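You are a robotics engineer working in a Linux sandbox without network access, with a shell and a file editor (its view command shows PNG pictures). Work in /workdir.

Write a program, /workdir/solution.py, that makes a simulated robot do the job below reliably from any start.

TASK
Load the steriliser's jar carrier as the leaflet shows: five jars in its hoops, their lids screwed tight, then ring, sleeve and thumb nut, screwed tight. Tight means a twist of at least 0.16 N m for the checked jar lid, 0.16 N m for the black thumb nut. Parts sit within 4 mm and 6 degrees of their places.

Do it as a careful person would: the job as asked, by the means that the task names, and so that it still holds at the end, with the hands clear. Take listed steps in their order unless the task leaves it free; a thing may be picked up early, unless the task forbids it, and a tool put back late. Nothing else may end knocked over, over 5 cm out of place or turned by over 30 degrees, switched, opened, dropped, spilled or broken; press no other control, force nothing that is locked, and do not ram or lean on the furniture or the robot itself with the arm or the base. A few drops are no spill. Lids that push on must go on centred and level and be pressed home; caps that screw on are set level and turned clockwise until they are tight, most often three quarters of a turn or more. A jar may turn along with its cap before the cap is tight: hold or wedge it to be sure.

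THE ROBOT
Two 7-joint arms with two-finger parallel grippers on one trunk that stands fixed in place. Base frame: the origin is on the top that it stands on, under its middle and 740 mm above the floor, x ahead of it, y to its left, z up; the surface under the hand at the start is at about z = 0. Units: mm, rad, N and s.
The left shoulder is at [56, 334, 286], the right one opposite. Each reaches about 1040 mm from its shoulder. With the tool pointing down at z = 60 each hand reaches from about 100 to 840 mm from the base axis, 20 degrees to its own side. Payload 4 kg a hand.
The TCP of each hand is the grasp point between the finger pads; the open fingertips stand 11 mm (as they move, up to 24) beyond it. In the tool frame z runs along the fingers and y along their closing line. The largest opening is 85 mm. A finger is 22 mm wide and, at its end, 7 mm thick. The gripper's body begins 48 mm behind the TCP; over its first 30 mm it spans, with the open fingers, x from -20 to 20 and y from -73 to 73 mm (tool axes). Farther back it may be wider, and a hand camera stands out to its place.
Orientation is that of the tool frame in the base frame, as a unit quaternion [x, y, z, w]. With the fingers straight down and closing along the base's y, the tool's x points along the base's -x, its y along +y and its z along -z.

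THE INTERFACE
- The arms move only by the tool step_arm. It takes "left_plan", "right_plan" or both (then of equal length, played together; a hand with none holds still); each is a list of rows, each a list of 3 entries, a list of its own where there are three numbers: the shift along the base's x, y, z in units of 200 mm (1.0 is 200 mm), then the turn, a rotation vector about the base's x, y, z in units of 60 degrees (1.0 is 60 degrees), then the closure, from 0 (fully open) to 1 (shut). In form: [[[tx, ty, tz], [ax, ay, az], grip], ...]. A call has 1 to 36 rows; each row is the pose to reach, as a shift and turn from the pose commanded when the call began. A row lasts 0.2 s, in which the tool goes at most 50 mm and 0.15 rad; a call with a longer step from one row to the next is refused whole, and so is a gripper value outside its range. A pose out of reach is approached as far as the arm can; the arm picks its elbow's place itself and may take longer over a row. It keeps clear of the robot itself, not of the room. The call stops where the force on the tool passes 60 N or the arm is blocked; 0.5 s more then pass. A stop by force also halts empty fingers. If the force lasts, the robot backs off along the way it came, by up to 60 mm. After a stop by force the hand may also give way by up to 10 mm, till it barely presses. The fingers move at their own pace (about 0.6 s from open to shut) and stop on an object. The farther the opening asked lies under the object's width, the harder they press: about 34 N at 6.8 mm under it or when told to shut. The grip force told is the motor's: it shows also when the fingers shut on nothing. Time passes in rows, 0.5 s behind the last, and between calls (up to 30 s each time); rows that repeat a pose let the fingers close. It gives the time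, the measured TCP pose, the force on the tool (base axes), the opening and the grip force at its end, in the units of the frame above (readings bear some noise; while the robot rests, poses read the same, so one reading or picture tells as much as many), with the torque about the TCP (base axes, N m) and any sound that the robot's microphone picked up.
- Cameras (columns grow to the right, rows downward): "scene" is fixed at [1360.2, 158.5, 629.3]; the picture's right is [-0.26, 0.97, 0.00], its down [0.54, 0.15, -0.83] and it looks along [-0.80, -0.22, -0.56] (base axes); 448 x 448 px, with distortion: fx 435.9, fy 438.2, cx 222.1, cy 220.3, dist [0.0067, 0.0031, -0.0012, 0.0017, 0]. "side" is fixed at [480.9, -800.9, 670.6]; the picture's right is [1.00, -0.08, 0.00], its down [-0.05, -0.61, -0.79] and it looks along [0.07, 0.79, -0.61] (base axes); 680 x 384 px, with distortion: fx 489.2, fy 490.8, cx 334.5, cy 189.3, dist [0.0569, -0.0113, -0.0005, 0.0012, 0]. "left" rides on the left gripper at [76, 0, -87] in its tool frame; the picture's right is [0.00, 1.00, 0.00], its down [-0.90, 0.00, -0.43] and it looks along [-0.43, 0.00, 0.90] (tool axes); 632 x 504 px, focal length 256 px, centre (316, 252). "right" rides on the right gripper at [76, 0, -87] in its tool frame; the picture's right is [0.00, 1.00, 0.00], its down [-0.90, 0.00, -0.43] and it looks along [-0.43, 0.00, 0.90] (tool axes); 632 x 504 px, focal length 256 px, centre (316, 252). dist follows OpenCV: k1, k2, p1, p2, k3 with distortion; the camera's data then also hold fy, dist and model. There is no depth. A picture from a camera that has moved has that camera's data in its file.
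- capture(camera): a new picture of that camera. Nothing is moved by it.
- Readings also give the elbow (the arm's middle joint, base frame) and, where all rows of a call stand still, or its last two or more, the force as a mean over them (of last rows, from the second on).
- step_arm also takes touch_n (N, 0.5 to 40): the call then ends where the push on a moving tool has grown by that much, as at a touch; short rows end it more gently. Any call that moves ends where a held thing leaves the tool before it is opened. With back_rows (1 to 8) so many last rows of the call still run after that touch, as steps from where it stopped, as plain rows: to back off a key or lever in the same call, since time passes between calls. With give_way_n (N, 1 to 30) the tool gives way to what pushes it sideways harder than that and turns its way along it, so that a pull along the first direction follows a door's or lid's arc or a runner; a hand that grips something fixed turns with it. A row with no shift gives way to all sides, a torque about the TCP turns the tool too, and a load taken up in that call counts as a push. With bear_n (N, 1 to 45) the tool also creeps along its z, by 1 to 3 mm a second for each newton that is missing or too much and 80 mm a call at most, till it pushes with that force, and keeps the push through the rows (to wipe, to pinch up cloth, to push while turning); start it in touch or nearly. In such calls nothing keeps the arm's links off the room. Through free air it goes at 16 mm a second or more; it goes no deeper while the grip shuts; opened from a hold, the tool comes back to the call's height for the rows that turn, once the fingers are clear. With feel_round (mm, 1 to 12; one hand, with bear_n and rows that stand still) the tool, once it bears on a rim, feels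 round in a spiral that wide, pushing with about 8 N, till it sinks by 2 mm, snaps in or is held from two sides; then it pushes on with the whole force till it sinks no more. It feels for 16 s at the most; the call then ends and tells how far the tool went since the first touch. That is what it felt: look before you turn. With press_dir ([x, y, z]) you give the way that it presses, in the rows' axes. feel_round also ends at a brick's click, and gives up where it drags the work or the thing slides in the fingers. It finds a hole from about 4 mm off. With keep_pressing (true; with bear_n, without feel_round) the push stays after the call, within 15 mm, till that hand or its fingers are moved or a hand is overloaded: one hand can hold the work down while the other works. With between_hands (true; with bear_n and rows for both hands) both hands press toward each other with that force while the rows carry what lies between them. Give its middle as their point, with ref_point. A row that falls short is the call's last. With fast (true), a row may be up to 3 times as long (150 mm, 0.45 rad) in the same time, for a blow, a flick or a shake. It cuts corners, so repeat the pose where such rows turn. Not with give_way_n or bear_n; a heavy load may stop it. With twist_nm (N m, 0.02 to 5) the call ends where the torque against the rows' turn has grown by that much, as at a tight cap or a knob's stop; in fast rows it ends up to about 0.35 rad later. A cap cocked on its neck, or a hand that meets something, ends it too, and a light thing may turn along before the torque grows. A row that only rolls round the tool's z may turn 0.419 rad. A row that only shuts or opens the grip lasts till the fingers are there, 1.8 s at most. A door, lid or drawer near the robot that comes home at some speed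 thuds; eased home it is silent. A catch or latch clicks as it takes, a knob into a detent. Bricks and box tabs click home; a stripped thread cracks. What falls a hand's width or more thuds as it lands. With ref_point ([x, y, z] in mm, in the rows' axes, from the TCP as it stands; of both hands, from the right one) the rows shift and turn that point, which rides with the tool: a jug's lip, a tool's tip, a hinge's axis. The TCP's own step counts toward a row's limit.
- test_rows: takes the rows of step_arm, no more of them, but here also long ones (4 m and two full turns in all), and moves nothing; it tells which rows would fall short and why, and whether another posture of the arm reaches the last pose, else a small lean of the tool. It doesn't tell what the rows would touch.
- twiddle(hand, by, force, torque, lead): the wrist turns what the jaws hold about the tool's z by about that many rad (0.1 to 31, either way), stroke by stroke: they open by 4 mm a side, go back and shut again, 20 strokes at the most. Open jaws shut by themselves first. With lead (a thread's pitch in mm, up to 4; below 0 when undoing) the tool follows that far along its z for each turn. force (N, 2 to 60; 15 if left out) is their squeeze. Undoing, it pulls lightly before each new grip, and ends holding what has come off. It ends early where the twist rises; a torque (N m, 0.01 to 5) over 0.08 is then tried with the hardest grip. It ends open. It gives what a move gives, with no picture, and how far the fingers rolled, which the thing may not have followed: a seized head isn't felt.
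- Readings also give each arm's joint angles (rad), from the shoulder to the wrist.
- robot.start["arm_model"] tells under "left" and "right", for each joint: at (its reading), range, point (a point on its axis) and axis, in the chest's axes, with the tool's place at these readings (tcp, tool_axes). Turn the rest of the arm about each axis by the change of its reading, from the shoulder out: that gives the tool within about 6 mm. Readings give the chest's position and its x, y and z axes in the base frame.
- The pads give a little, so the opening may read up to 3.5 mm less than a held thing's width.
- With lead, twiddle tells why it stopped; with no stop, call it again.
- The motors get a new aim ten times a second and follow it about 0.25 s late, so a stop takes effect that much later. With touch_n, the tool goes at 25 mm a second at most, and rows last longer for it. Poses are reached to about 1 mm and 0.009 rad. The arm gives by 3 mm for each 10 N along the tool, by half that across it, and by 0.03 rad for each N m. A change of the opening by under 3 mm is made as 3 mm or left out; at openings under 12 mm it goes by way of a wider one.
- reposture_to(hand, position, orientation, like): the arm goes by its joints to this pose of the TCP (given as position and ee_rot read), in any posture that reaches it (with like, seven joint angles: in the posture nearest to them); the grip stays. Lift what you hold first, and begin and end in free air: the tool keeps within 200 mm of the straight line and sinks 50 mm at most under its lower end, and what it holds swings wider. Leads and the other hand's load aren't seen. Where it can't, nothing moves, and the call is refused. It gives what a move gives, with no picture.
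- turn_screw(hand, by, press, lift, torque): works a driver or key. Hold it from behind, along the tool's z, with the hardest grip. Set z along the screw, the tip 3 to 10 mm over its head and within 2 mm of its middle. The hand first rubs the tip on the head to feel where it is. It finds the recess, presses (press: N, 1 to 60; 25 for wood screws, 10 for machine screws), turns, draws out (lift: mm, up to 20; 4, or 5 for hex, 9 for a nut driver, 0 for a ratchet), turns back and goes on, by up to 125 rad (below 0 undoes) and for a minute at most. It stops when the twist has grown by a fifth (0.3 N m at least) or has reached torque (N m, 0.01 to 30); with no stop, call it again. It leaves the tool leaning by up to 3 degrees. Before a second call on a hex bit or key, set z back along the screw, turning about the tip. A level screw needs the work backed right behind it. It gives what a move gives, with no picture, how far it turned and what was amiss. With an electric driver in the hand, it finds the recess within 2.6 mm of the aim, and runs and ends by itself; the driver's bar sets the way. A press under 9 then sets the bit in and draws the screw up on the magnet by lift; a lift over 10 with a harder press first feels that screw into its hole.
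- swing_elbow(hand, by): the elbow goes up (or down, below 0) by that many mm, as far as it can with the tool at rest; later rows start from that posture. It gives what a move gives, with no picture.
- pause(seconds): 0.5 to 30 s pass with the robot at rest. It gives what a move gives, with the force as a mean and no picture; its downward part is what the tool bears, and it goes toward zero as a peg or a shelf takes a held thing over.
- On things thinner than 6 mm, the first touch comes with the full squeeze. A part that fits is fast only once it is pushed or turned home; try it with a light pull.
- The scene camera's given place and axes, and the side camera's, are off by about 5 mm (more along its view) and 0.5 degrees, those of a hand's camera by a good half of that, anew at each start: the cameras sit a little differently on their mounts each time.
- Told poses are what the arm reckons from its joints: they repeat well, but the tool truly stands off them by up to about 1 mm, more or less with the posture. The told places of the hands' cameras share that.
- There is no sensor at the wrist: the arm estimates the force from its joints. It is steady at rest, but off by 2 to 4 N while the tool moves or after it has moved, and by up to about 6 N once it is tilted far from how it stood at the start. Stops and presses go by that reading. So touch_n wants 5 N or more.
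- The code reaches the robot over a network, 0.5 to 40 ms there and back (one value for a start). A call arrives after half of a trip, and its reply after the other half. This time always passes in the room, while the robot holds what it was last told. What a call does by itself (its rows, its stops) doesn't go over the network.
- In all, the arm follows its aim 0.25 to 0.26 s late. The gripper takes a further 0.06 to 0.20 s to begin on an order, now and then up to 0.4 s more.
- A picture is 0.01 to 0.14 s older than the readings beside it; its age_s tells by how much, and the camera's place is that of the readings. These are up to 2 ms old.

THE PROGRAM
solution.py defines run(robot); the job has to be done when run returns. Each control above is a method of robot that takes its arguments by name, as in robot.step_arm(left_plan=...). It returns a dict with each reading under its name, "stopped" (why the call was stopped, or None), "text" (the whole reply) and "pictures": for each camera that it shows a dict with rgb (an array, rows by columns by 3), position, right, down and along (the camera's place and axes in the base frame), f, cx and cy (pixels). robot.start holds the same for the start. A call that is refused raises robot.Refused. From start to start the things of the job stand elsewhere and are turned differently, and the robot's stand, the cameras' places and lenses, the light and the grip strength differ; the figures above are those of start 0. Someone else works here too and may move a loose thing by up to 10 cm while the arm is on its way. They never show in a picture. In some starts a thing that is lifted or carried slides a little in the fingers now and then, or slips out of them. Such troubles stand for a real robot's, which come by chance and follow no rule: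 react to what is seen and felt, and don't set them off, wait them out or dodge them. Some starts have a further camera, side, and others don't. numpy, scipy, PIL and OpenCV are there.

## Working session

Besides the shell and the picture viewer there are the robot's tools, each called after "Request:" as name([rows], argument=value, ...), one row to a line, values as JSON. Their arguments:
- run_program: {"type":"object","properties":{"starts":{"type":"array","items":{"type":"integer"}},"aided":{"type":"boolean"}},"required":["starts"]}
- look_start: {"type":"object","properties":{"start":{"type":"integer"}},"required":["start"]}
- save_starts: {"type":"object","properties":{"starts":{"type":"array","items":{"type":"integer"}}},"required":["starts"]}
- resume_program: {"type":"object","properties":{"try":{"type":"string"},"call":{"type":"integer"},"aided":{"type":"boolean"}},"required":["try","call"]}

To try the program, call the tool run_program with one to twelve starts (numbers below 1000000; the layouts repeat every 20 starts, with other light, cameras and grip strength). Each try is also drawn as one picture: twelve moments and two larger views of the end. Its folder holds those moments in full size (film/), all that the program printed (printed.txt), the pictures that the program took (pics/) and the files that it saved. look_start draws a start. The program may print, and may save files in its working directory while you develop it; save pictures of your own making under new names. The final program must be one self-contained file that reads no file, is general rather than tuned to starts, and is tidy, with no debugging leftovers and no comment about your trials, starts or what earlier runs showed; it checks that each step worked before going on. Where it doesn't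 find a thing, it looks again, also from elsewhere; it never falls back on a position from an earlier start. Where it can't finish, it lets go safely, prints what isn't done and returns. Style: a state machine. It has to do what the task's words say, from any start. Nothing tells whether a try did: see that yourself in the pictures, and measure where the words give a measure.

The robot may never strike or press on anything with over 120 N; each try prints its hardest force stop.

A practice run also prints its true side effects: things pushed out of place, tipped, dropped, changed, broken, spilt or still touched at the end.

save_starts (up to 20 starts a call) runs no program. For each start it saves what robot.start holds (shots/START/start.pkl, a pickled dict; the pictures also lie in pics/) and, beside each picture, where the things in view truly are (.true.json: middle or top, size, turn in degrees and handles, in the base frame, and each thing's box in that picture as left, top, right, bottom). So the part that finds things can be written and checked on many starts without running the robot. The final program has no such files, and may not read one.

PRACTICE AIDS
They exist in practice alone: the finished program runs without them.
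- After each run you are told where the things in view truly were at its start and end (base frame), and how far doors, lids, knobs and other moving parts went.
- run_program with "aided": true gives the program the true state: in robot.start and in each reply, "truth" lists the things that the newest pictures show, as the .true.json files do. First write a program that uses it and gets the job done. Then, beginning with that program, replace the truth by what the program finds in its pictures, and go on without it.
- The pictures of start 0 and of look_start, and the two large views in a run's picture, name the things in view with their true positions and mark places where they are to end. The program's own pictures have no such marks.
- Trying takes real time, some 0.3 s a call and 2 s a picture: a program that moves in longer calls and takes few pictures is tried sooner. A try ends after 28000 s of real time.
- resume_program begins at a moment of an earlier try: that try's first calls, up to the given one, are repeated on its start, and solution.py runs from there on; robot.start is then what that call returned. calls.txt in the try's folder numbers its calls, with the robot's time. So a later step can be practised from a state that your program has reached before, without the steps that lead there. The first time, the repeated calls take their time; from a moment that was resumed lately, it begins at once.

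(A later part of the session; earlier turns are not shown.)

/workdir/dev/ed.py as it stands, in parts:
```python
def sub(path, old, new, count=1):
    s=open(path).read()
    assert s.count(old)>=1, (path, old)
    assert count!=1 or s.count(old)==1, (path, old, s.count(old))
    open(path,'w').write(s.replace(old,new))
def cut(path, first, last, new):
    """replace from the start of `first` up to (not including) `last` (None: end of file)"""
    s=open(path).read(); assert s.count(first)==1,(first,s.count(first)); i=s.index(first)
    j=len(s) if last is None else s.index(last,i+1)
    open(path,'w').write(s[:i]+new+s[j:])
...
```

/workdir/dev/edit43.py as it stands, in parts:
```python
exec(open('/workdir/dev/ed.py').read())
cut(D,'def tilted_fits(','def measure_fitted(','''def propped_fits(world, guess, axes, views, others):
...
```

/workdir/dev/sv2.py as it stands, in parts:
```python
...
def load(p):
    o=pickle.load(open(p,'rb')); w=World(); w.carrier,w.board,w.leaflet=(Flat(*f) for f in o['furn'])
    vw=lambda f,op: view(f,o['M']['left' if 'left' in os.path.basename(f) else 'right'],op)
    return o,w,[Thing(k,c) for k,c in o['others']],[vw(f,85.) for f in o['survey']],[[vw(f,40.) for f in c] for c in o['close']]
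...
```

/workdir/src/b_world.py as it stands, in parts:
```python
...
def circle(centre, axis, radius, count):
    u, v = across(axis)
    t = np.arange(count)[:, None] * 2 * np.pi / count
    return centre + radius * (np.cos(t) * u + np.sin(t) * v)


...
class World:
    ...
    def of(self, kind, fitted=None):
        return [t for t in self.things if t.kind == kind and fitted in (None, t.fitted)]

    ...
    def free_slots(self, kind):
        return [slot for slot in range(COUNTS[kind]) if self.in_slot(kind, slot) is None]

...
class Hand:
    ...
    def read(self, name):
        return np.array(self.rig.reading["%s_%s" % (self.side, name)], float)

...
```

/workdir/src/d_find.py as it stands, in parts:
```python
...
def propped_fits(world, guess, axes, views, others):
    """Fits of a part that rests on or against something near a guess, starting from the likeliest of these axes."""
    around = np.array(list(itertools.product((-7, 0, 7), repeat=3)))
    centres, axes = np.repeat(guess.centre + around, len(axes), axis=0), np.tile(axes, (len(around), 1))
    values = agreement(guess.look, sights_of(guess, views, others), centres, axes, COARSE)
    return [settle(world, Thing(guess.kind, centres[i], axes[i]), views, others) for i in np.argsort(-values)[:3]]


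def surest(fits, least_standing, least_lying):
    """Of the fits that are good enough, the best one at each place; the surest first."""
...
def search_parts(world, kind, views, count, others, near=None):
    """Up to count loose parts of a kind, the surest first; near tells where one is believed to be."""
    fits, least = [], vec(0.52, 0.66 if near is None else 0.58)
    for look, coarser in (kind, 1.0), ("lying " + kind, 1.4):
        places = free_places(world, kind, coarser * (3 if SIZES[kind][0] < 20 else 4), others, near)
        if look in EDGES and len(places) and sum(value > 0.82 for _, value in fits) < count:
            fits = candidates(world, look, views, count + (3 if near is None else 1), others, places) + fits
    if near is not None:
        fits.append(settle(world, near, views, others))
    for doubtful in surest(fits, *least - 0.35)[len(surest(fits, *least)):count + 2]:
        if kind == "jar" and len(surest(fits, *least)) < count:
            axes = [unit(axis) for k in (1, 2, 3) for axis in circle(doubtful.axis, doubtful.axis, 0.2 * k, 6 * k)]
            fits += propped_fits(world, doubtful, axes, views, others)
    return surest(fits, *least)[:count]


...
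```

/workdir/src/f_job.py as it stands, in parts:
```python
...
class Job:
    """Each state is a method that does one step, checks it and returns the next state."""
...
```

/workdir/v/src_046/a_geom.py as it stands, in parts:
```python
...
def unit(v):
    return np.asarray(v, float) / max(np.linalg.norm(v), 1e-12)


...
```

```bash
cd /workdir && cat src/e_plan.py; cat dev/ed.py dev/mk.sh dev/final.sh dev/hook.py dev/log.py
```

```text
# ---------------------------------------------------------------- planning how a part is taken and carried

# Height of the grip above the part's foot, how far the fingertips pass that, and the opening on the way in.
GRIPS = {"jar": (46, 8, 75), "lid": (6, 4, 66), "ring": (18, 4, 45), "sleeve": (26, 4, 40), "nut": (9, 4, 50),
         "post": (12, 4, 20)}
STROKE = 1.2
CLEARANCE, CARRIER_SHIFT = 7.0, 40.0
RAISES = 17, 70, 240
TOPPLING_AXIS, TOPPLING_HEIGHT = vec(0.87, 0, 0.5), 40.0
# How steeply the hand that holds a jar comes down and how far the hand on its lid leans away, the handiest first.
SLANTS = np.radians([(14, 0), (20, 0), (25, 0), (30, 0), (30, 10), (35, 10), (35, 0), (35, 20), (40, 10), (40, 20),
                     (40, 0), (45, 20), (45, 10), (50, 20), (50, 10)])
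CLAMP_OPENING, CLAMP_RETREAT = 63.0, 100.0


def grasp_pose(world, thing, R):
    """The tool's pose, with these axes, in which the pads lie on the thing; None where there is no room."""
    level, overlap, opening = GRIPS[thing.kind]
    axis = thing.sense * thing.axis
    lean = -float(R[:, 0] @ axis)
    corner = np.clip(25 * lean, -7, 7) if thing.flat else 0
    if not thing.flat:
        level += (thing.height / 2 - level) * abs(lean)
    p = thing.centre + (level - thing.height / 2) * axis - R @ (corner, 0, fingertip(thing.grip_width) - overlap)
    skip = [thing] + [t for t in world.fitted() if gap(t.centre, thing.centre) < t.radius]
    for lift in np.arange(0, 3.1, 0.5):
        pose = p + lift * (axis if thing.flat else UP), R
        if min(room(world, [pose], opening)[0], room(world, [pose], thing.grip_width, skip)[0]) > 1.4:
            return pose
    return None


def room(world, poses, opening, skip=()):
    """The gripper's distance from the nearest thing in each pose."""
    hand = hand_spheres(opening)
    points = np.array([p + hand[:, :3] @ R.T for p, R in poses])
    return (world.distance(points, skip) - hand[:, 3]).min(1)


def looking_poses(pose, side):
    """Two poses on the way to a grasp from which the thing is measured."""
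    p, R = pose
    return [(p - 110 * R[:, 2] + 45 * side * R[:, 1], R), (p - 55 * R[:, 2], R)]


def turned(pose, angle, about):
    """A tool pose turned about the vertical through a place."""
    return about + rot(angle * UP) @ (pose[0] - about), rot(angle * UP) @ pose[1]


def thinned(poses, shift=28.0, turn=0.14):
    """Evenly paced poses along the same path, which start and end slowly."""
    dense = [p for a, b in zip(poses, poses[1:]) for p in between(a, b, steps_between(a, b, shift / 7, turn / 7))]
    kept = [poses[0]]
    for i, (pose, after) in enumerate(zip(dense, dense[1:])):
        ease = min(1, 0.35 + min(i, len(dense) - i) / 20)
        if steps_between(kept[-1], after, shift * ease, turn) > 1:
            kept.append(pose)
    return kept[1:] + [poses[-1]]


class Carry:
    """The ways of taking a held thing to a goal, just above what lies between, so that a slip does no harm."""

    def __init__(self, hand, load, goal, clearance=CLEARANCE):
        self.hand, self.world, self.load, self.goal, self.clearance = hand, hand.world, load, goal, clearance
        self.reach = math.hypot(load.radius, load.height / 2) if load.lying else load.radius
        self.way = None

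    def endings(self, start, held):
        """Turns about the vertical, the best first, each with the poses that set the thing down."""
        goal, kind, thing = self.goal, self.goal.kind, held.moved(start[1], start[0])
        aside = thing.axis if goal.lying else np.cross(thing.axis, np.cross(thing.axis, start[1][:, 2]))
        righting = swing(thing.axis, math.cos(goal.tilt) * UP + math.sin(goal.tilt) * unit(at_height(aside, 0)))
        if goal.lying:
            turns = wrap(bearing(goal.axis) - bearing(thing.axis)) + np.pi * np.arange(-1, 2)
        elif kind == "ring" and goal.fitted:
            turns = (goal.spin - thing.spin) % FIFTH + FIFTH * np.arange(-4, 4)
        else:
            turns = np.radians(np.arange(-240, 241, 15))
        skip = [self.load, "floor"] + [t for t in self.world.fitted() if kind == "lid" and t.slot == goal.slot]
        skip += ["carrier"] * (goal.fitted and ENTRIES[kind] == POST_TOP)
        options = []
        for turn in turns:
            R = rot(turn * UP) @ righting @ start[1]
            poses = [(goal.centre - R @ held.centre, R)]
            if goal.fitted and kind in SCREWED_DOWN:
                poses += [turned(poses[0], angle, goal.centre) for angle in (-STROKE / 2, -STROKE)]
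            poses.append((poses[-1][0] - RETREAT * R[:, 2], poses[-1][1]))
            free = room(self.world, poses, goal.grip_width + 10, skip).min()
            if free > 2 and room(self.world, poses[:1], goal.grip_width, [self.load] + skip[2:])[0] > -1:
                options.append((0.4 * abs(turn) + 0.4 * max(12 - free, 0), turn, righting, poses))
        return [option[1:] for option in sorted(options, key=lambda option: option[0])]

    def path(self, start, held, turn, righting):
        """Poses from the start to just above the goal, and by how much the hand's size made them higher."""
        world, shell = self.world, held.shell()
        if self.way is None:
            self.way = world.low_way(start[0] + start[1] @ held.centre, self.goal.centre,
                                     max(self.reach, held.grip_width / 2 + 14) + 6, [self.load],
                                     self.hand.chain.shoulder)
        along = np.r_[0, np.linalg.norm(np.diff(self.way, axis=0), axis=1).cumsum()]
        share = np.linspace(0, 1, int(max(along[-1] / 10, (abs(turn) + norm(rotvec(righting))) / 0.07)) + 2)
        axes = [rot(turn * k * UP) @ rot(rotvec(righting) * k) @ start[1] for k in np.clip(share * 1.15, 0, 1)]
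        places = np.column_stack([np.interp(share * along[-1], along, w) for w in (*self.way.T, 0 * along)])
        ground = world.relief(places, self.reach + 6, [self.load])
        ground += np.where(ground > BOARD_TOP, 5, 0)
        places -= [R @ held.centre for R in axes]
        lowest = places[:, 2] = ground + self.clearance - [(shell @ R[2]).min() for R in axes]
        for _ in range(30):
            tight = room(world, list(zip(places, axes)), held.grip_width, [self.load]) < 4
            if not tight.any():
                break
            places[tight, 2] += 8
        raised = (places[:, 2] - lowest).max()
        apart = np.abs(share[:, None] - share) * max(along[-1], 40)
        places[:, 2] = (places[:, 2] - 2.5 * np.maximum(apart - 10, 0)).max(1)
        lifted = at_height(start[0], places[0, 2]), start[1]
        return thinned([start, lifted]) + thinned([lifted, *zip(places, axes)]), raised

    def options(self, start, held, most_raised, count):
        """Paths that end within the arm's reach, each with the poses that follow it."""
        for turn, righting, ending in self.endings(start, held):
            if self.hand.posture_for(ending)[0] is None:
                continue
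            path, raised = self.path(start, held, turn, righting)
            if raised <= most_raised:
                yield path, ending
            count -= 1
            if not count:
                return

    def posture(self, grasp, side, most_raised):
        """The posture at the first look from which the whole transfer can be made, or None."""
        for path, ending in self.options(grasp, self.load.held_from(grasp), most_raised, 4):
            posture = self.hand.posture_for(looking_poses(grasp, side) + [grasp] + path[1::2] + ending)[0]
            if posture is not None:
                return posture
        return None

    def onward(self, start, held):
        """The lowest path from a start pose that the arm can follow from its present posture, or None."""
        hand = self.hand
        for most_raised in RAISES:
            for path, ending in self.options(start, held, most_raised, 12):
                if len(hand.follow(hand.joints[None], [hand.aim, start] + path[1::2] + ending, 0)[0]):
                    return path
        return None


class Transfer:
    """One part's way from where it is to a goal: its slot in the carrier, or a free place on the board."""

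    def __init__(self, hand, thing, goal, pose, side, posture):
        self.hand, self.thing, self.goal, self.pose, self.side, self.posture = hand, thing, goal, pose, side, posture


class Clamp:
    """How two hands share a closed jar: one holds it from the side, just above its hoop, the other turns the lid.

    The fingers of both lie in the same two planes, so each takes the jar with the edge of its pads alone,
    and the steeper the holder comes down, the less the other may turn to either side.
    """

    def __init__(self, holder, way, slant, rolls):
        self.holder, self.turner, self.way, (self.rise, lean) = holder, holder.other, heading(way), slant
        self.axes = tool(way + np.pi, np.pi / 2 - self.rise) @ rot(rolls[0] * UP), tool(way, lean) @ rot(rolls[1] * UP)
        self.sweep = min(0.3, (0.215 + 0.18 * lean) / self.rise - 0.2)
        self.side = self.postures = None

    def crossing(self, lid):
        """How far the holder's wrist is on the other arm's side of the robot."""
        return -self.holding(lid, self.holder.chain.hand + 100)[0][1] * np.sign(self.holder.chain.shoulder[1])

    def holding(self, lid, back=0.0):
        R = self.axes[0]
        corner = at_height(lid.centre, HOOP_TOP + 2.5) + (22 * math.sin(self.rise) - 5) * self.way
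        return corner + 11 * np.sign(R[2, 0]) * R[:, 0] - (fingertip(2 * SIZES["jar"][0]) + back) * R[:, 2], R

    def turning(self, lid, angle=0.0, back=0.0):
        R = self.axes[1]
        tips = at_height(lid.centre, SCREWED_DOWN["lid"] + 4) - 5.5 * np.sign(R[:, 0] @ self.way) * R[:, 0]
        return turned((tips - (fingertip(lid.grip_width) + back) * R[:, 2], R), angle, lid.centre)

    def twist(self, lid):
        """The twist between lid and jar, as the mean of what the two arms feel."""
        return (self.turner.twist_about(lid.centre) - self.holder.twist_about(lid.centre)) / 2

    def cost(self, lid):
        """Finds the postures from which both arms come in, and tells how awkward that is."""
        world, hands = self.holder.world, (self.holder, self.turner)
        skip = [lid, world.in_slot("jar", lid.slot)]
        held = [self.holding(lid, back) for back in np.linspace(RETREAT, 0, 3)]
        turns = [self.turning(lid, 0, back) for back in np.linspace(CLAMP_RETREAT, 25, 4)]
        turns += [self.turning(lid, angle) for angle in (self.sweep, 0, -self.sweep)]
        if room(world, held, CLAMP_OPENING, skip).min() < 1.5:
            return math.inf
        self.side = max((1, -1), key=lambda side: room(world, looking_poses(turns[-2], side), CLAMP_OPENING).min())
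        turns = looking_poses(turns[-2], self.side) + turns
        body = hand_spheres(CLAMP_OPENING)
        body = body[body[:, 3] > 0]
        bodies = [(p + body[:, :3] @ R.T, body[:, 3]) for p, R in (held[-1], turns[-1], turns[-2], turns[-3])]
        free = min(room(world, held, CLAMP_OPENING, skip + ["carrier"]).min(),
                   room(world, turns, CLAMP_OPENING, skip).min(), *(apart(*bodies[0], *b) - 4 for b in bodies[1:]))
        if free < 2.5:
            return math.inf
        self.postures, costs = zip(*(hand.posture_for(poses, hand.parked)
                                     for hand, poses in zip(hands, (held, turns[:2] + turns[-3:]))))
        if sum(costs) == math.inf or self.turner.link_room(self.postures[1][None], self.postures[0])[0] < 8:
            return math.inf
        arms = [hand.spheres(hand.chain.refine(q, *pose, 20)[0], CLAMP_OPENING)
                for hand, q, pose in zip(hands, self.postures, (held[-1], turns[-2]))]
        if min(apart(a[2][0], a[3], b[i][0], b[i + 1]) for a, b in (arms, arms[::-1]) for i in (0, 2)) < 30:
            return math.inf
        return sum(costs) + 1.5 * max(8 - free, 0)


def apart(centres, radii, other_centres, other_radii):
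    """The least distance between two sets of spheres."""
    return (np.linalg.norm(centres[:, None] - other_centres, axis=-1) - radii[:, None] - other_radii).min()


class Planner:
    """Chooses hand, grasp and path. What cannot be fitted straight from above is first stood on the board."""

    def __init__(self, rig):
        self.rig, self.world = rig, rig.world
        self.random, self.variety = np.random.default_rng(0), 0.0
        self.effort = 0

    def vary(self):
        """Lets chance have more say in the choices, so that what did not work is not merely repeated."""
        self.variety = min(self.variety + 1, 4)

    def plan(self, things):
        """The transfer to be made next with one of these things, or None; awkward ones are tried last."""
        on_the_jars = [thing for thing in things if thing.centre[2] > SEATS["lid"]]
        things = sorted(on_the_jars or things, key=lambda thing: gap(thing.centre, self.world.carrier.centre))
        for self.effort in range(len(RAISES)):
            for planner in self.fitting, self.standing, self.laying:
                for thing in things:
                    transfer = planner(thing)
                    if not transfer and thing.look == "lying sleeve":
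                        thing.axis = -thing.axis
                        transfer = planner(thing)
                    if transfer:
                        return transfer
        return None

    def clamp(self, lid):
        """The handiest way of holding a jar while its lid is turned, or None."""
        ways = bearing(lid.centre - self.world.carrier.centre) + np.radians(np.arange(-50, 51, 5))
        for crossed, slant in itertools.product((False, True), SLANTS):
            clamps = [Clamp(hand, way, slant, rolls) for hand in self.rig.hands for way in ways
                      for rolls in itertools.product((0, np.pi), repeat=2)]
            clamps = [clamp for clamp in clamps if (clamp.crossing(lid) > 110) == crossed]
            costs = [clamp.cost(lid) + self.variety * self.random.random() for clamp in clamps]
            if min(costs, default=math.inf) < math.inf:
                return clamps[int(np.argmin(costs))]
        return None

    def roomier_place(self, lid):
        """A free place for the carrier, close by, at which the hands could get at this lid and its jar, or None."""
        world, present = self.world, self.world.carrier
        for turn in np.radians([0, 45, -45, 90, -90, 135, -135, 180]):
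            place = present.centre + CARRIER_SHIFT * heading(world.leaflet.yaw - np.pi / 2 + turn)
            crowded = any(gap(place, t.centre) < PLATE_RADIUS + t.radius + 8 for t in world.things if not t.fitted)
            if world.within_board(place) > 90 and not crowded:
                world.move_carrier(Flat(*place[:2], present.yaw))
                clamp = self.clamp(lid)
                world.move_carrier(present)
                if clamp is not None:
                    return place
        return None

    def hands_for(self, thing):
        """The hands that may take a thing, the nearer first."""
        near, far = sorted(self.rig.hands, key=lambda hand: gap(hand.chain.shoulder, thing.centre))
        farther = gap(far.chain.shoulder, thing.centre) - gap(near.chain.shoulder, thing.centre)
        return [near, far] if farther < 230 or self.effort else [near]

    def fitting(self, thing):
        if thing.tilt > 0.07:
            return None
        goals = [self.world.seat(thing.kind, slot) for slot in self.world.free_slots(thing.kind)]
        first = self.world.leaflet.centre if thing.kind == "jar" else self.hands_for(thing)[0].chain.shoulder
        return self.transfer(thing, [0], sorted(goals, key=lambda goal: gap(goal.centre, first)), None)

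    def standing(self, thing):
        """A thing that lies on its top is swung round as far as the hand can go, and falls the rest of the way."""
        if thing.overturned:
            goals = [Thing(thing.kind, spot + UP * TOPPLING_HEIGHT, TOPPLING_AXIS) for spot in self.spots(thing)]
            return self.transfer(thing, [65, 60, 55], goals, None)
        goals = [Thing(thing.kind, spot + UP * thing.height / 2) for spot in self.spots(thing)
                 if thing.tilt > 0.07 or gap(spot, thing.centre) > 30]
        leans = [45, 60, 72][:2 + self.effort] if thing.lying else [0, 15, 30, 45, 60]
        return self.transfer(thing, leans, goals, self.fitting)

    def laying(self, thing):
        """A thing that cannot be stood up where it is is first laid somewhere handier."""
        if thing.overturned:
            goals = [Thing(thing.kind, spot + UP * thing.height / 2, -UP) for spot in self.spots(thing)]
            return self.transfer(thing, [0, 15, 30, 45], goals, self.standing)
        if not thing.lying:
            return None
        shoulder = self.hands_for(thing)[0].chain.shoulder
        goals = [Thing(thing.kind, spot + UP * thing.radius, way * np.cross(UP, spot - shoulder))
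                 for spot in self.spots(thing) for way in (1, -1)]
        return self.transfer(thing, [90, 105, 120, 135] + [75, 60, 45] * thing.leaning, goals, self.standing)

    def leads_on(self, thing, goal, planner):
        """Whether the next transfer could be planned with the thing at this goal."""
        present = Thing(thing.kind, thing.centre, thing.axis, thing.spin)
        thing.adopt(goal)
        try:
            return planner(thing) is not None
        finally:
            thing.adopt(present)

    def spots(self, thing):
        """Free places on the board: the handiest for one arm, then the handiest for both."""
        world = self.world
        local = np.stack(np.meshgrid(*(np.arange(-h, h, 10.0) for h in BOARD_HALF), [BOARD_TOP]), -1).reshape(-1, 3)
        places, inside = world.board.to_base(local), -box_distance(local[:, :2], BOARD_HALF)
        size = thing.height / 2 + 10 if thing.lying else thing.radius
        free = np.min([world.distance(places + UP * z, [thing, "floor"]) for z in (5, 40)], axis=0) - size
        cost = (np.linalg.norm(places - thing.centre, axis=1) + 5 * np.maximum(55 - free, 0)
                + 5 * np.maximum(size + 40 - inside, 0) + 2 * np.maximum(130 - world.leaflet_distance(places), 0))
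        cost[(free < 14) | (inside < size + 8)] = np.inf
        reaches = [np.linalg.norm(places[:, :2] - hand.chain.shoulder[:2], axis=1) for hand in self.rig.hands]
        strain = [4 * np.maximum(np.maximum(400 - reach, reach - 640), 0) for reach in reaches]
        return [*peaks(places, -cost - np.minimum(*strain), 70, 3), *peaks(places, -cost - np.maximum(*strain), 70, 3)]

    def grasps(self, hand, thing, lean):
        """Grasps of the thing that the hand can reach, the best first."""
        axis = thing.sense * thing.axis
        if angle_between(axis, UP) < 0.07:
            yaws = np.radians(np.arange(0, 360, 15))
        else:
            yaws = bearing(axis) + np.radians([0, 180, 15, -15, 165, 195] + [35, -35, 145, 215] * thing.flat)
        found, opening = [], GRIPS[thing.kind][2]
        for yaw, pitch in itertools.product(yaws, {lean, -lean}):
            R = swing(UP, axis) @ tool(yaw, math.radians(pitch))
            seen_from_above = angle_between(R @ (LENS - 55 * UP), UP) < (0.9 if self.effort < 2 else 1.2)
            pose = grasp_pose(self.world, thing, R) if R[2, 2] < -0.3 and seen_from_above else None
            if pose is None or not len(hand.chain.postures(*pose)):
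                continue
            for side in 1, -1:
                poses = looking_poses(pose, side)
                cost = hand.posture_for(poses + [pose])[1] if room(self.world, poses, opening).min() > 8 else math.inf
                if cost < math.inf:
                    free = room(self.world, [pose], opening, [thing, "floor"])[0]
                    cost += self.variety * self.random.random()
                    found.append((cost + 0.4 * max(14 - free, 0) + 6 * abs(R[2, 1]), pose, side))
                    break
        return [grasp[1:] for grasp in sorted(found, key=lambda grasp: grasp[0])]

    def transfer(self, thing, leans, goals, next_planner):
        """The first workable transfer, with the least lean of the hand against the thing's axis."""
        hands, dead_ends = self.hands_for(thing), []
        carries = [Carry(hand, thing, goal) for hand in hands for goal in goals]
        for lean in leans:
            for hand in hands:
                grasps = self.grasps(hand, thing, lean)
                for carry in (carry for carry in carries if carry.hand is hand and carry.goal not in dead_ends):
                    for pose, side in grasps[:3] + grasps[3::4]:
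                        posture = carry.posture(pose, side, RAISES[self.effort])
                        if posture is None:
                            continue
                        if next_planner is None or self.leads_on(thing, carry.goal, next_planner):
                            return Transfer(hand, thing, carry.goal, pose, side, posture)
                        dead_ends.append(carry.goal)
                        break
        return None
def sub(path, old, new, count=1):
    s=open(path).read()
    assert s.count(old)>=1, (path, old)
    assert count!=1 or s.count(old)==1, (path, old, s.count(old))
    open(path,'w').write(s.replace(old,new))
def cut(path, first, last, new):
    """replace from the start of `first` up to (not including) `last` (None: end of file)"""
    s=open(path).read(); assert s.count(first)==1,(first,s.count(first)); i=s.index(first)
    j=len(s) if last is None else s.index(last,i+1)
    open(path,'w').write(s[:i]+new+s[j:])
A,B,C,D,E,F=('/workdir/src/%s.py'%n for n in('a_geom','b_world','c_view','d_find','e_plan','f_job'))
#!/bin/bash
cd /workdir; cat src/*.py dev/log.py $@ > solution.py; python3 -m pyflakes solution.py 2>/dev/null | head; python3 -c "import ast;ast.parse(open('/workdir/solution.py').read())"; wc -l solution.py
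#!/bin/bash
cd /workdir; cat src/*.py > solution.py; python3 -c "import ast;ast.parse(open('/workdir/solution.py').read())"; awk 'length>120' solution.py; wc -l solution.py; md5sum solution.py
# usage: hook.py runs/TRY/state_N.pkl [first state] > /tmp/hook.py
import sys,pickle,json
s=json.loads(json.dumps(pickle.load(open(sys.argv[1],'rb')),default=float))
print('''
def RESUME(j):
    s=%r; w=j.world
    for t in s['things']:
        th=Thing(t['kind'],t['centre'],t['axis'],t['spin'],t['slot']); th.twist=0.5*t['tight']; th.screwed=bool(t['screwed']); w.things.append(th)
    for k in 'carrier','board','leaflet': setattr(w,k,Flat(*s[k]))
    w.pegs=[w.board.to_base((320,10,0))]
    for h in j.rig.hands: h.mount[:]=s['mounts'][h.side]
    j.hand=j.rig.hands[s['hand']=='right']; j.calibrated=True; j.searches=1
    global MOST_TROUBLES; MOST_TROUBLES=6
    if %r: j.start=getattr(j,%r)
'''%(s,len(sys.argv)>2,sys.argv[-1]))

import time as _time, os as _os, json as _json, pickle as _pickle, traceback as _tb
np.set_printoptions(precision=2,suppress=True,linewidth=250)
_T0=_time.time(); _TRUTH=[]; _REC=[]; _JOB=[]
KN={'small rillettes jar':'jar','checked jar lid':'lid','clamping ring':'ring','wooden sleeve':'sleeve','black thumb nut':'nut','jar carrier':'carrier','leaflet':'leaflet','jar board':'board'}
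Thing.__repr__=lambda self:"%s at (%.1f, %.1f, %.1f), tilted %.0f deg" % (self.kind, *self.centre, math.degrees(self.tilt))
Flat.__repr__=lambda self:"(%.1f, %.1f), turned %.1f deg" % (*self.centre[:2], math.degrees(self.yaw))
def LOG(*a):
    with open('log.txt','a') as f: print('%5.0f'%(_time.time()-_T0),*a,file=f)
def _f(v): return '['+' '.join('%.1f'%x for x in v)+']'
def _th(t): return dict(kind=t.kind,centre=t.centre.tolist(),axis=t.axis.tolist(),spin=t.spin,slot=t.slot,tight=t.tight,screwed=t.screwed)
def _state():
    j=_JOB[0]; w=j.world; fl=lambda f:None if f is None else (*f.centre[:2].tolist(),f.yaw)
    return dict(things=[_th(t) for t in w.things],carrier=fl(w.carrier),board=fl(w.board),leaflet=fl(w.leaflet),mounts={h.side:h.mount.tolist() for h in j.rig.hands},hand=j.hand.side,
        load=None if j.hand.load not in w.things else w.things.index(j.hand.load),carried=None if j.hand.load is None else _th(j.hand.carried),held=None if j.hand.load is None else _th(j.hand.held),pose=j.hand.pose[0].tolist(),state=getattr(j,'_now',''))
_call=Rig.call
def _logged(self,name,**kw):
    try: r=_call(self,name,**kw)
    except Trouble as e:
        LOG('   REFUSED',name,e); raise
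    n=getattr(self.robot,'_n',0)
    h=kw.get('hand') or ('left' if 'left_plan' in kw else 'right' if 'right_plan' in kw else _JOB[0].hand.side if name=='pause' else None)
    if h:
        R=Rotation.from_quat(r[h+'_ee_rot']).as_matrix(); H=self.hands[h=='right']
        ex=[l.split('; the commanded')[0][:120] for l in r['text'].split('\n') if not l.startswith(('left_','right_','time','chest')) and 'allow' not in l]
        lr=H.link_room(H.joints[None],H.other.joints)[0]
        LOG('   #%d'%n,name[:4],h[0],'t%.0f'%r['time'],_f(r[h+'_position']),'yaw %.0f tilt %.1f'%(np.degrees(bearing(-R[:,0])),np.degrees(angle_between(R[:,2],-UP))),'Fz',r[h+'_wrist_force'][2],'Tz',r[h+'_torque'][2],'w',r[h+'_gripper_width'],r[h+'_gripper_force'],
            ' '.join('%s=%s'%(k,v) for k,v in kw.items() if k not in ('hand','position','like','orientation','left_plan','right_plan')),'LINKROOM %.0f'%lr if lr<3 and getattr(_JOB[0],'_now','') not in('hold_jar','tighten_lid') else '','DQ %.2f'%np.abs(H.joints-kw['like']).max() if 'like' in kw and np.abs(H.joints-kw['like']).max()>.12 else '',
            'TW %.2f %.2f'%(H.twist_about(_JOB[0].thing.centre),H.other.twist_about(_JOB[0].thing.centre)) if getattr(_JOB[0],'_now','')=='tighten_lid' else '','Fxy %s'%_f(r[h+'_wrist_force'][:2]) if norm(r[h+'_wrist_force'][:2])>7 else '',*ex)
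    else:
        _TRUTH[:]=[dict(t,k=KN[t['name']]) for t in r.get('truth',[]) if t['name'] in KN]; H=self.hands[kw['camera']=='right']
        _REC.append(dict(_state(),n=n,cam=kw['camera'],truth=list(_TRUTH),opening=H.opening,R=H.pose[1].tolist())); _json.dump(_REC,open('rec.json','w'),default=float)
        LOG('   #%d'%n,'capture',len(_REC)-1)
    return r
Rig.call=_logged
def _err(t,kind=None):
    c=[o for o in _TRUTH if o['k']==(kind or t.kind)]
    if not c: return ''
    o=min(c,key=lambda o:norm(vec(*o['centre'])-t.centre)); e=t.centre-vec(*o['centre'][:2],np.mean(o['foot_top_z']))
    return 'err%s tilt%d'%(_f(e),o['tilt'])+(' spin%.1f'%((np.degrees(t.spin)-o['yaw']-90+36)%72-36) if kind or t.kind=='ring' else '')
def _wrap(name,show):
    f=globals()[name]
    def g(*a,**k):
        r=f(*a,**k)
        try: s=show(r,*a)
        except Exception as e: s='logerr %r'%e
        if s: LOG(' ',name,s)
        return r
    globals()[name]=g
_wrap('search_parts',lambda r,w,kind,*a:' | '.join('%s v%.2f %s'%(t,getattr(t,'value',0),_err(t) if len(a)>3 else '') for t in r) or 'no '+kind)
def _mh(r,t,*a):
    p,R=_JOB[0].hand.pose; c=r[0].moved(R,p); return '%s v%.2f d%s %s'%(c,r[1],_f(r[0].centre-t.centre),_err(c))
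_wrap('measure_held',_mh)
_wrap('stray_lid',lambda r,*a:'%s'%r)
_wrap('measure_fitted',lambda r,w,t,*a:'%s%s z%.1f t%.0f v%.2f d%s %s'%(t.kind,t.slot,r[0].foot[2],np.degrees(r[0].tilt),r[1],_f(r[0].centre-t.centre),_err(r[0])))
_wrap('match_holes',lambda r,v,g,reach,*a:reach==6 and 's%.1f d%s %.1f %s'%(r[1],_f((r[0].centre-g.centre)[:2]),np.degrees(r[0].yaw-g.yaw),_err(Thing('nut',at_height(r[0].centre,91.5),UP,r[0].yaw),'carrier')))
def _state_wrap(name):
    f=getattr(Job,name)
    def g(self):
        self._now=name; x=''
        if name=='fetch': t=self.transfer; x='%s %s -> %s slot %s lean %.0f'%(t.hand.side,t.thing,t.goal,t.goal.slot,np.degrees(angle_between(t.pose[1][:,2],-t.thing.axis)))
        if name=='tighten_lid': c=self.clamp; x='holder %s rise %.0f lean %.0f sweep %.0f'%(c.holder.side,np.degrees(c.rise),np.degrees(angle_between(c.axes[1][:,2],-UP)),np.degrees(c.sweep))
        LOG('STATE',name,x)
        if name=='choose': _pickle.dump(_state(),open('state_%d.pkl'%getattr(self.rig.robot,'_n',0),'wb'))
        try: return f(self)
        except Exception as e: LOG('TROUBLE',name,e,'' if isinstance(e,Trouble) else 'CRASH '+_tb.format_exc()); raise
    g.__name__=name; setattr(Job,name,g)
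for _n in 'survey inspect choose fetch carry set_down topple insert screw_lid back_off hold_jar shift_carrier tighten_lid turn_ring screw_nut recover leave'.split(): _state_wrap(_n)
_isd=Job.is_down
def _is_down(self,thing,opening,allowed):
    r=_isd(self,thing,opening,allowed); LOG('  is_down',thing.kind,r); return r
Job.is_down=_is_down
def run(robot):
    j=Job(robot); _JOB.append(j)
    if 'RESUME' in globals(): RESUME(j)
    try: j.run()
    except Exception: LOG('CRASH',_tb.format_exc()); print('CRASH',_tb.format_exc()[-200:])
    finally: LOG('END troubles',j.troubles)
```

```bash
cd /workdir && cat > dev/edit44.py <<'EOF'
exec(open('/workdir/dev/ed.py').read())
cut(D, '    for doubtful in surest(fits, *least - 0.35)', '    return surest(fits, *least)[:count]', '''    sure = len(surest(fits, *least))
    if sure < count and kind in ("jar", "ring"):
        for doubtful in surest(fits, *least - 0.35)[sure:count + 2]:
            axes = [unit(axis) for k in (1, 2, 3) for axis in circle(doubtful.axis, doubtful.axis, 0.2 * k, 6 * k)]
            fits += propped_fits(world, doubtful, axes, views, others)
''')
sub(D, '''    """Up to count loose parts of a kind, the surest first; near tells where one is believed to be."""''',
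 '''    """Up to count loose parts of a kind, the surest first; near tells where one is believed to be.

    A jar or the ring that does not show plainly is also tried as leaning on something.
    """''')
EOF
python3 dev/edit44.py; awk 'length>120' src/*.py; sed -n '/^def search_parts/,/^def stray_lid/p' src/d_find.py; cat dev/par.sh; cat dev/lj.py | head -40
```

```text
def search_parts(world, kind, views, count, others, near=None):
    """Up to count loose parts of a kind, the surest first; near tells where one is believed to be.

    A jar or the ring that does not show plainly is also tried as leaning on something.
    """
    fits, least = [], vec(0.52, 0.66 if near is None else 0.58)
    for look, coarser in (kind, 1.0), ("lying " + kind, 1.4):
        places = free_places(world, kind, coarser * (3 if SIZES[kind][0] < 20 else 4), others, near)
        if look in EDGES and len(places) and sum(value > 0.82 for _, value in fits) < count:
            fits = candidates(world, look, views, count + (3 if near is None else 1), others, places) + fits
    if near is not None:
        fits.append(settle(world, near, views, others))
    sure = len(surest(fits, *least))
    if sure < count and kind in ("jar", "ring"):
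        for doubtful in surest(fits, *least - 0.35)[sure:count + 2]:
            axes = [unit(axis) for k in (1, 2, 3) for axis in circle(doubtful.axis, doubtful.axis, 0.2 * k, 6 * k)]
            fits += propped_fits(world, doubtful, axes, views, others)
    return surest(fits, *least)[:count]


def stray_lid(world, views, others):
#!/bin/bash
export OMP_NUM_THREADS=1 OPENBLAS_NUM_THREADS=1
python3 $1 $(seq 20 29) > /tmp/a.txt 2>&1 & python3 $1 $(seq 30 39) > /tmp/b.txt 2>&1; wait; cat /tmp/a.txt /tmp/b.txt | sed 's/  */ /g'
import sys,time; sys.path.insert(0,'/workdir/dev')
exec(open('/workdir/dev/mounts.py').read().split("if __name__")[0])
Thing.__repr__=lambda self:"%s at (%.1f, %.1f, %.1f), tilted %.0f deg to %.0f" % (self.kind, *self.centre, math.degrees(self.tilt),math.degrees(bearing(self.axis)))
import pickle
d='046_start306'
M,w,_=mounts(d)
def V(names):
    return [view('/workdir/runs/%s/pics/%03d_%s.json'%(d,int(n[:-1]),'left' if n[-1]=='l' else 'right'),M['left' if n[-1]=='l' else 'right'],85. if n[-1]=='l' else 38.) for n in names]
views=V('93r 95r 98r 101r 103r 108l 110l 112l 115l 117l'.split())
read_carrier(w,views[-2:]); find_parts(w,views); print(w.things)
places=free_places(w,'jar',4,w.fitted())
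for t,v in candidates(w,'jar',views,7,w.fitted(),places): print(t,round(v,2))
pickle.dump((w,views),open('/tmp/lj.pkl','wb'))
```

```bash
cd /workdir && time bash dev/par.sh dev/mock.py | cut -c1-200
```

```text
0 sim 987 cpu 40 tr 18 
1 sim 969 cpu 33 tr 18 
2 sim 868 cpu 29 tr 13 
3 sim 936 cpu 28 tr 17 
4 sim 942 cpu 30 tr 17 
5 sim 949 cpu 28 tr 17 
6 sim 929 cpu 39 tr 14 
7 sim 944 cpu 51 tr 16 
8 sim 986 cpu 44 tr 19 
9 sim 932 cpu 43 tr 18 
10 sim 995 cpu 38 tr 19 
11 sim 977 cpu 26 tr 17 
12 sim 924 cpu 35 tr 14 
13 sim 888 cpu 26 tr 14 
14 sim 975 cpu 30 tr 17 
15 sim 921 cpu 23 tr 15 
16 sim 1001 cpu 39 tr 18 
17 sim 975 cpu 41 tr 19 
18 sim 1039 cpu 54 tr 21 
19 sim 991 cpu 47 tr 17 
real	6m5.948s
user	10m40.891s
sys	0m5.440s
```

```bash
cd /workdir && cat dev/stop_lids.py; ls runs | tail -8; sed -n 66,76p runs/046_start306/calls.txt | cut -c1-200; sed -n 512,524p runs/046_start311/calls.txt | cut -c1-220
```

```text
_choose=Job.choose
def _ch(self):
    w=self.world
    if not w.free_slots('lid') and all(l.screwed for l in w.of('lid',True)): print('DEV STOP: lids on'); return None
    return _choose(self)
_ch.__name__='choose'; Job.choose=_ch
046_start307
046_start308
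046_start309
046_start310
046_start311
047_start306
048_start311
049_start311
66 170.9 s step_arm
67 172.5 s step_arm
68 174.1 s step_arm
69 174.1 s capture
70 176.0 s step_arm
71 177.3 s step_arm
72 179.8 s reposture_to
73 182.2 s reposture_to
74 182.2 s capture
75 183.2 s step_arm
76 183.2 s capture
512 817.7 s step_arm
513 818.9 s step_arm
514 820.0 s step_arm
515 821.3 s step_arm
516 822.6 s step_arm
517 823.7 s step_arm
518 827.3 s reposture_to
519 836.4 s reposture_to
520 836.4 s capture
521 837.4 s step_arm
522 838.9 s pause
523 841.0 s reposture_to
524 841.0 s capture
```

```bash
cd /workdir && cat > dev/stop_jars.py <<'EOF'

_choose=Job.choose
def _ch(self):
    w=self.world
    if not w.free_slots('jar') and len(w.of('lid',True))>=1: print('DEV STOP: jars in'); return None
    return _choose(self)
_ch.__name__='choose'; Job.choose=_ch
EOF
bash dev/mk.sh dev/stop_jars.py
```

```text
2585 solution.py
```

Request:
resume_program(try="046_start306", call=72, aided=true)

```text
start 306: the program ran to its end; ended at 637 s after 222 calls; force stops 0; side effects: none; picture: runs/050_start306/film.png
truly, at the start (base frame, mm): jar carrier middle [485.0, -130.0, 92.0], turned 90.0 degrees; small rillettes jar middle [676.0, -428.0, 45.0], turned -108.0 degrees; small rillettes jar middle [650.0, -345.0, 45.0], turned 90.0 degrees; small rillettes jar middle [650.0, -260.0, 45.0], turned 90.0 degrees; small rillettes jar middle [571.0, -453.0, 45.0], turned 121.0 degrees; small rillettes jar middle [565.0, -305.0, 45.0], turned 90.0 degrees; clamping ring middle [505.0, 102.0, 23.0], turned 92.0 degrees; wooden sleeve middle [669.0, 261.0, 20.0], turned -5.0 degrees; checked jar lid middle [669.0, -187.0, 17.0], turned 9.0 degrees; checked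 jar lid middle [480.0, -310.0, 17.0], turned 21.0 degrees; checked jar lid middle [655.0, 0.0, 17.0], turned 90.0 degrees; checked jar lid middle [655.0, 85.0, 17.0], turned 90.0 degrees; checked jar lid middle [562.0, 231.0, 13.0], turned -179.0 degrees; black thumb nut middle [492.0, 247.0, 9.0], turned -13.0 degrees; jar board middle [520.0, -130.0, 13.0], turned 90.0 degrees; leaflet middle [185.0, -43.0, 133.0], turned 94.0 degrees
truly, at the end (base frame, mm): jar carrier middle [485.0, -130.0, 92.0], turned 90.0 degrees; small rillettes jar middle [539.0, -91.0, 53.0], turned -34.0 degrees; small rillettes jar middle [465.0, -67.0, 53.0], turned 60.0 degrees; small rillettes jar middle [539.0, -168.0, 53.0], turned 49.0 degrees; small rillettes jar middle [465.0, -192.0, 53.0], turned 137.0 degrees; small rillettes jar middle [419.0, -129.0, 53.0], turned 27.0 degrees; clamping ring middle [505.0, 102.0, 23.0], turned 92.0 degrees; wooden sleeve middle [669.0, 261.0, 20.0], turned -5.0 degrees; checked jar lid middle [682.0, -174.0, 17.0], turned 1.0 degrees; checked jar lid middle [419.0, -129.0, 83.0], turned 106.0 degrees; checked jar lid middle [655.0, 0.0, 17.0], turned 90.0 degrees; checked jar lid middle [655.0, 85.0, 17.0], turned 90.0 degrees; checked jar lid middle [562.0, 231.0, 13.0], turned -179.0 degrees; black thumb nut middle [492.0, 247.0, 9.0], turned -13.0 degrees; jar board middle [520.0, -130.0, 13.0], turned 90.0 degrees; leaflet middle [185.0, -43.0, 133.0], turned 94.0 degrees
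DEV STOP: jars in
```

```bash
cd /workdir; grep -v "^ *[0-9]*    #\|match_holes\|measure_fitted" runs/050_start306/log.txt | cut -c1-260 | head -70
```

```text
    2 STATE survey 
   84   search_parts ring at (504.6, 100.8, 23.0), tilted 0 deg v0.00 
   95   search_parts jar at (675.1, -426.7, 45.0), tilted 0 deg v0.00  | jar at (649.1, -344.2, 45.0), tilted 0 deg v0.00  | jar at (646.3, -200.5, 51.6), tilted 19 deg v0.00  | jar at (570.0, -452.0, 45.0), tilted 0 deg v0.00 
   97   search_parts lid at (654.0, 0.4, 17.2), tilted 0 deg v0.00  | lid at (654.1, 85.1, 17.2), tilted 0 deg v0.00  | lid at (561.6, 230.3, 12.7), tilted 17 deg v0.00  | lid at (680.2, -172.6, 17.2), tilted 0 deg v0.00  | lid at (479.4, -308.9, 17.2), tilted
   98   search_parts nut at (491.3, 246.7, 8.5), tilted 0 deg v0.00 
  100   search_parts sleeve at (668.2, 260.5, 20.0), tilted 0 deg v0.00 
  100 STATE choose 
  100 STATE survey 
  147   search_parts ring at (505.2, 100.9, 23.0), tilted 0 deg v0.00 
  160   search_parts jar at (647.2, -201.1, 51.2), tilted 19 deg v0.00  | jar at (649.4, -344.8, 45.0), tilted 0 deg v0.00  | jar at (675.1, -427.3, 45.0), tilted 0 deg v0.00 
  163   search_parts lid at (654.7, 0.2, 17.2), tilted 0 deg v0.00  | lid at (562.1, 230.2, 12.7), tilted 17 deg v0.00  | lid at (654.7, 85.0, 17.2), tilted 0 deg v0.00  | lid at (479.4, -309.0, 17.2), tilted 0 deg v0.00  | lid at (680.7, -173.4, 17.2), tilted
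  164   search_parts nut at (491.6, 246.7, 8.5), tilted 0 deg v0.00 
  167   search_parts sleeve at (669.0, 260.6, 20.0), tilted 0 deg v0.00 
  167 STATE choose 
  185 STATE inspect 
  190 STATE choose 
  190 STATE fetch right jar at (649.4, -344.8, 45.0), tilted 0 deg -> jar at (464.1, -66.4, 53.4), tilted 0 deg slot 2 lean 0
  196   search_parts jar at (649.3, -344.2, 45.0), tilted 0 deg v0.00 err[-0.7 0.8 0.0] tilt0
  198   search_parts jar at (650.2, -343.8, 45.0), tilted 0 deg v0.00 err[0.2 1.2 0.0] tilt0
  204 STATE carry 
  211 STATE insert 
  212   measure_held jar at (463.7, -66.4, 142.3), tilted 0 deg v0.81 d[0.3 0.1 0.5] err[-0.3 0.6 -0.2] tilt0
  221 STATE inspect 
  228 STATE choose 
  228 STATE survey 
  262   search_parts ring at (504.8, 101.0, 23.0), tilted 0 deg v0.00 
  271   search_parts jar at (570.2, -452.3, 45.0), tilted 0 deg v0.00  | jar at (647.2, -201.5, 50.8), tilted 19 deg v0.00  | jar at (675.1, -427.0, 45.0), tilted 0 deg v0.00 
  273   search_parts lid at (654.5, 0.4, 17.2), tilted 0 deg v0.00  | lid at (561.8, 230.3, 12.7), tilted 17 deg v0.00  | lid at (654.3, 85.1, 17.2), tilted 0 deg v0.00  | lid at (680.9, -173.5, 17.2), tilted 0 deg v0.00  | lid at (479.6, -309.0, 17.2), tilted
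  274   search_parts nut at (491.5, 246.8, 8.5), tilted 0 deg v0.00 
  276   search_parts sleeve at (668.3, 260.6, 20.0), tilted 0 deg v0.00 
  276 STATE choose 
  289 STATE inspect 
  293 STATE choose 
  293 STATE fetch right jar at (570.2, -452.3, 45.0), tilted 0 deg -> jar at (464.0, -191.4, 53.4), tilted 0 deg slot 4 lean 0
  297   search_parts jar at (570.2, -451.9, 45.0), tilted 0 deg v0.00 err[-0.8 1.1 0.0] tilt0
  299   search_parts jar at (570.5, -451.7, 45.0), tilted 0 deg v0.00 err[-0.5 1.3 0.0] tilt0
  304 STATE carry 
  310 STATE insert 
  311   measure_held jar at (464.0, -191.2, 92.7), tilted 0 deg v0.73 d[0.0 0.0 0.0] err[-0.0 0.8 0.2] tilt0
  318 STATE inspect 
  322 STATE choose 
  322 STATE fetch right jar at (675.1, -427.0, 45.0), tilted 0 deg -> jar at (537.6, -90.5, 53.4), tilted 0 deg slot 1 lean 0
  329   search_parts jar at (675.3, -427.2, 45.0), tilted 0 deg v0.00 err[-0.7 0.8 0.0] tilt0
  330   search_parts jar at (675.5, -426.8, 45.0), tilted 0 deg v0.00 err[-0.5 1.2 0.0] tilt0
  336 STATE carry 
  342 STATE insert 
  343   measure_held jar at (537.4, -90.5, 93.0), tilted 0 deg v0.63 d[0.0 0.0 0.0] err[-1.6 0.5 0.0] tilt0
  351 STATE inspect 
  358 STATE choose 
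  358 STATE fetch right jar at (647.2, -201.5, 50.8), tilted 19 deg -> jar at (619.4, -265.1, 45.0), tilted 0 deg slot None lean 0
  365   search_parts jar at (647.0, -200.3, 51.2), tilted 19 deg v0.00 err[-1.0 0.7 -0.3] tilt19
  367   search_parts jar at (647.4, -200.3, 50.7), tilted 19 deg v0.00 err[-0.6 0.7 -0.8] tilt19
  373 STATE carry 
  376 STATE set_down 
  381 STATE choose 
  382 STATE fetch right jar at (619.5, -265.3, 45.0), tilted 0 deg -> jar at (537.8, -168.1, 53.4), tilted 0 deg slot 0 lean 0
  386   search_parts jar at (618.1, -265.1, 45.0), tilted 0 deg v0.00 err[-0.9 0.9 0.0] tilt0
  388   search_parts jar at (618.6, -265.2, 45.0), tilted 0 deg v0.00 err[-0.4 0.8 0.0] tilt0
  396 STATE carry 
  400 STATE insert 
  401   measure_held jar at (537.9, -167.6, 93.3), tilted 0 deg v0.90 d[0.0 0.0 0.0] err[-0.1 0.4 0.3] tilt0
  409 STATE inspect 
  414 STATE choose 
  415 STATE fetch right lid at (479.6, -309.0, 17.2), tilted 0 deg -> lid at (419.5, -128.4, 85.5), tilted 0 deg slot 3 lean 0
  430   search_parts lid at (479.4, -308.8, 17.2), tilted 0 deg v0.00 err[-0.6 1.2 -0.2] tilt0
  431   search_parts lid at (479.7, -308.4, 17.2), tilted 0 deg v0.00 err[-0.3 1.6 -0.2] tilt0
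  437 STATE carry 
  442 STATE insert 
  443   measure_held lid at (419.7, -128.4, 103.4), tilted 0 deg v0.63 d[0.0 0.0 0.0] err[-0.3 0.6 -0.1] tilt0
  447 STATE screw_lid 
```

View /workdir/runs/050_start306/film.png

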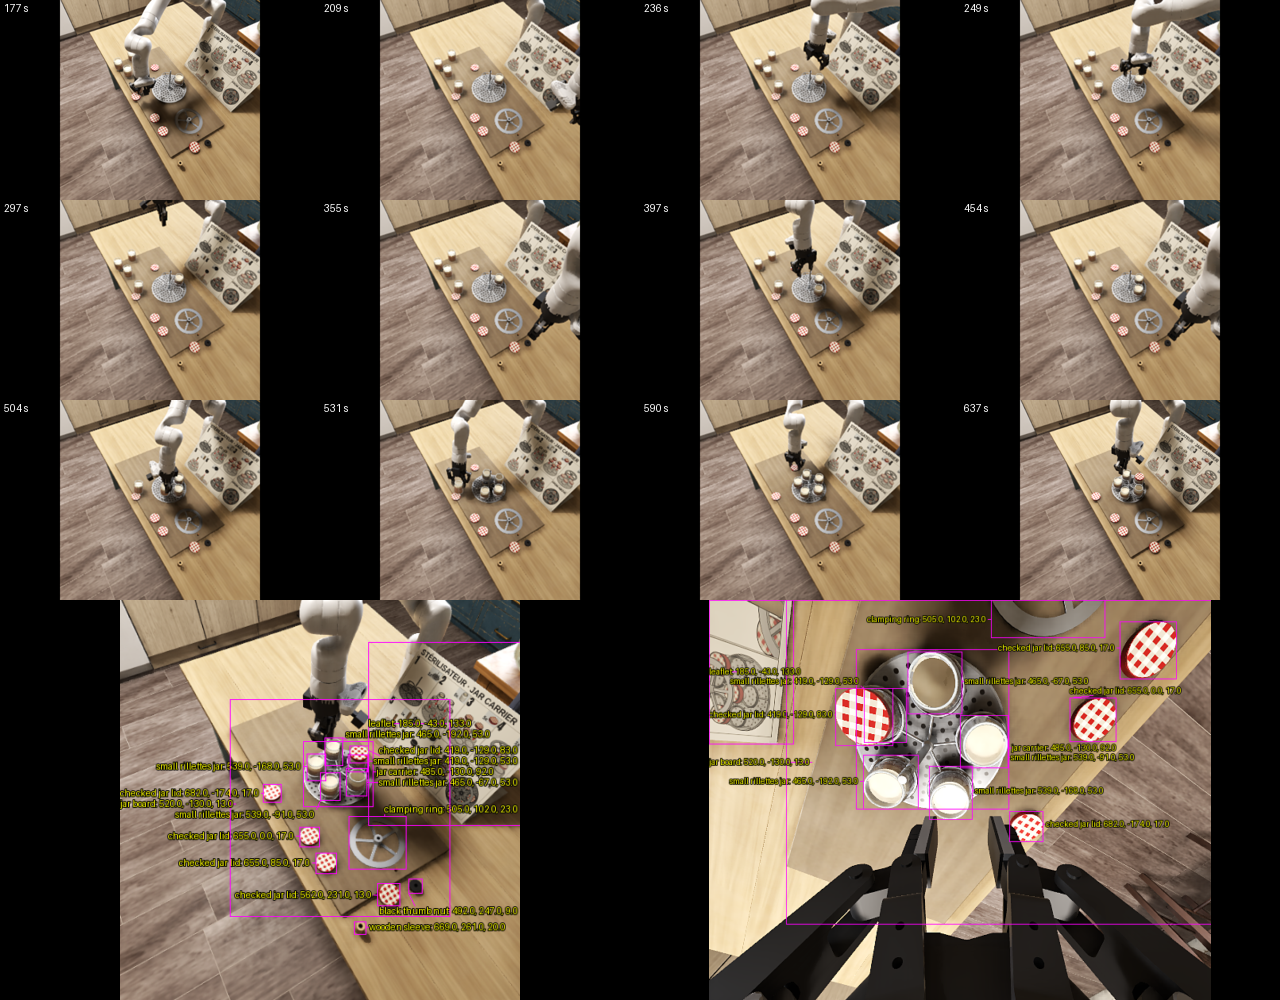

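```bash
cd /workdir && ls runs/048_start311 runs/049_start311 | head -30; ls runs/044_start231/state_476.pkl; python3 dev/hook.py runs/044_start231/state_476.pkl > /tmp/hook.py; python3 - <<'EOF'
import pickle
s=pickle.load(open('/workdir/runs/044_start231/state_476.pkl','rb'))
for t in s['things']: print(t['kind'],[round(x) for x in t['centre']],t['slot'],t['tight'],t['screwed'])
print(s['carrier'],s['hand'])
EOF
cat runs/046_start311/printed.txt | head; cat runs/049_start311/printed.txt | head -20
```

```text
runs/048_start311:
calls.txt
film
film.png
log.txt
printed.txt
reading.pkl
solution.py

runs/049_start311:
calls.txt
film
film.png
log.txt
printed.txt
solution.py
runs/044_start231/state_476.pkl
ring [633, 109, 23] None False False
jar [494, 46, 53] 1 False False
jar [417, 34, 53] 2 False False
jar [405, -42, 53] 3 False False
jar [474, -78, 53] 4 False False
jar [529, -22, 53] 0 False False
lid [417, 34, 84] 2 True True
lid [529, -22, 85] 0 True True
lid [474, -78, 85] 4 False True
lid [405, -42, 85] 3 False True
lid [494, 46, 85] 1 False True
nut [816, 141, 12] None False False
sleeve [745, 245, 20] None False False
(462.990930598905, -11.760952521077735, -0.15954736127442157) left
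fetch: the jar is no longer where it was
hold_jar: reposture_to was refused: it found no way there; nothing moved
survey: reposture_to was refused: it found no way there; nothing moved
survey: reposture_to was refused: it found no way there; nothing moved
survey: reposture_to was refused: it found no way there; nothing moved
survey: the right arm has no free way
survey: reposture_to was refused: it found no way there; nothing moved
survey: reposture_to was refused: it found no way there; nothing moved
survey: the right arm has no free way
survey: the right arm has no free way
```

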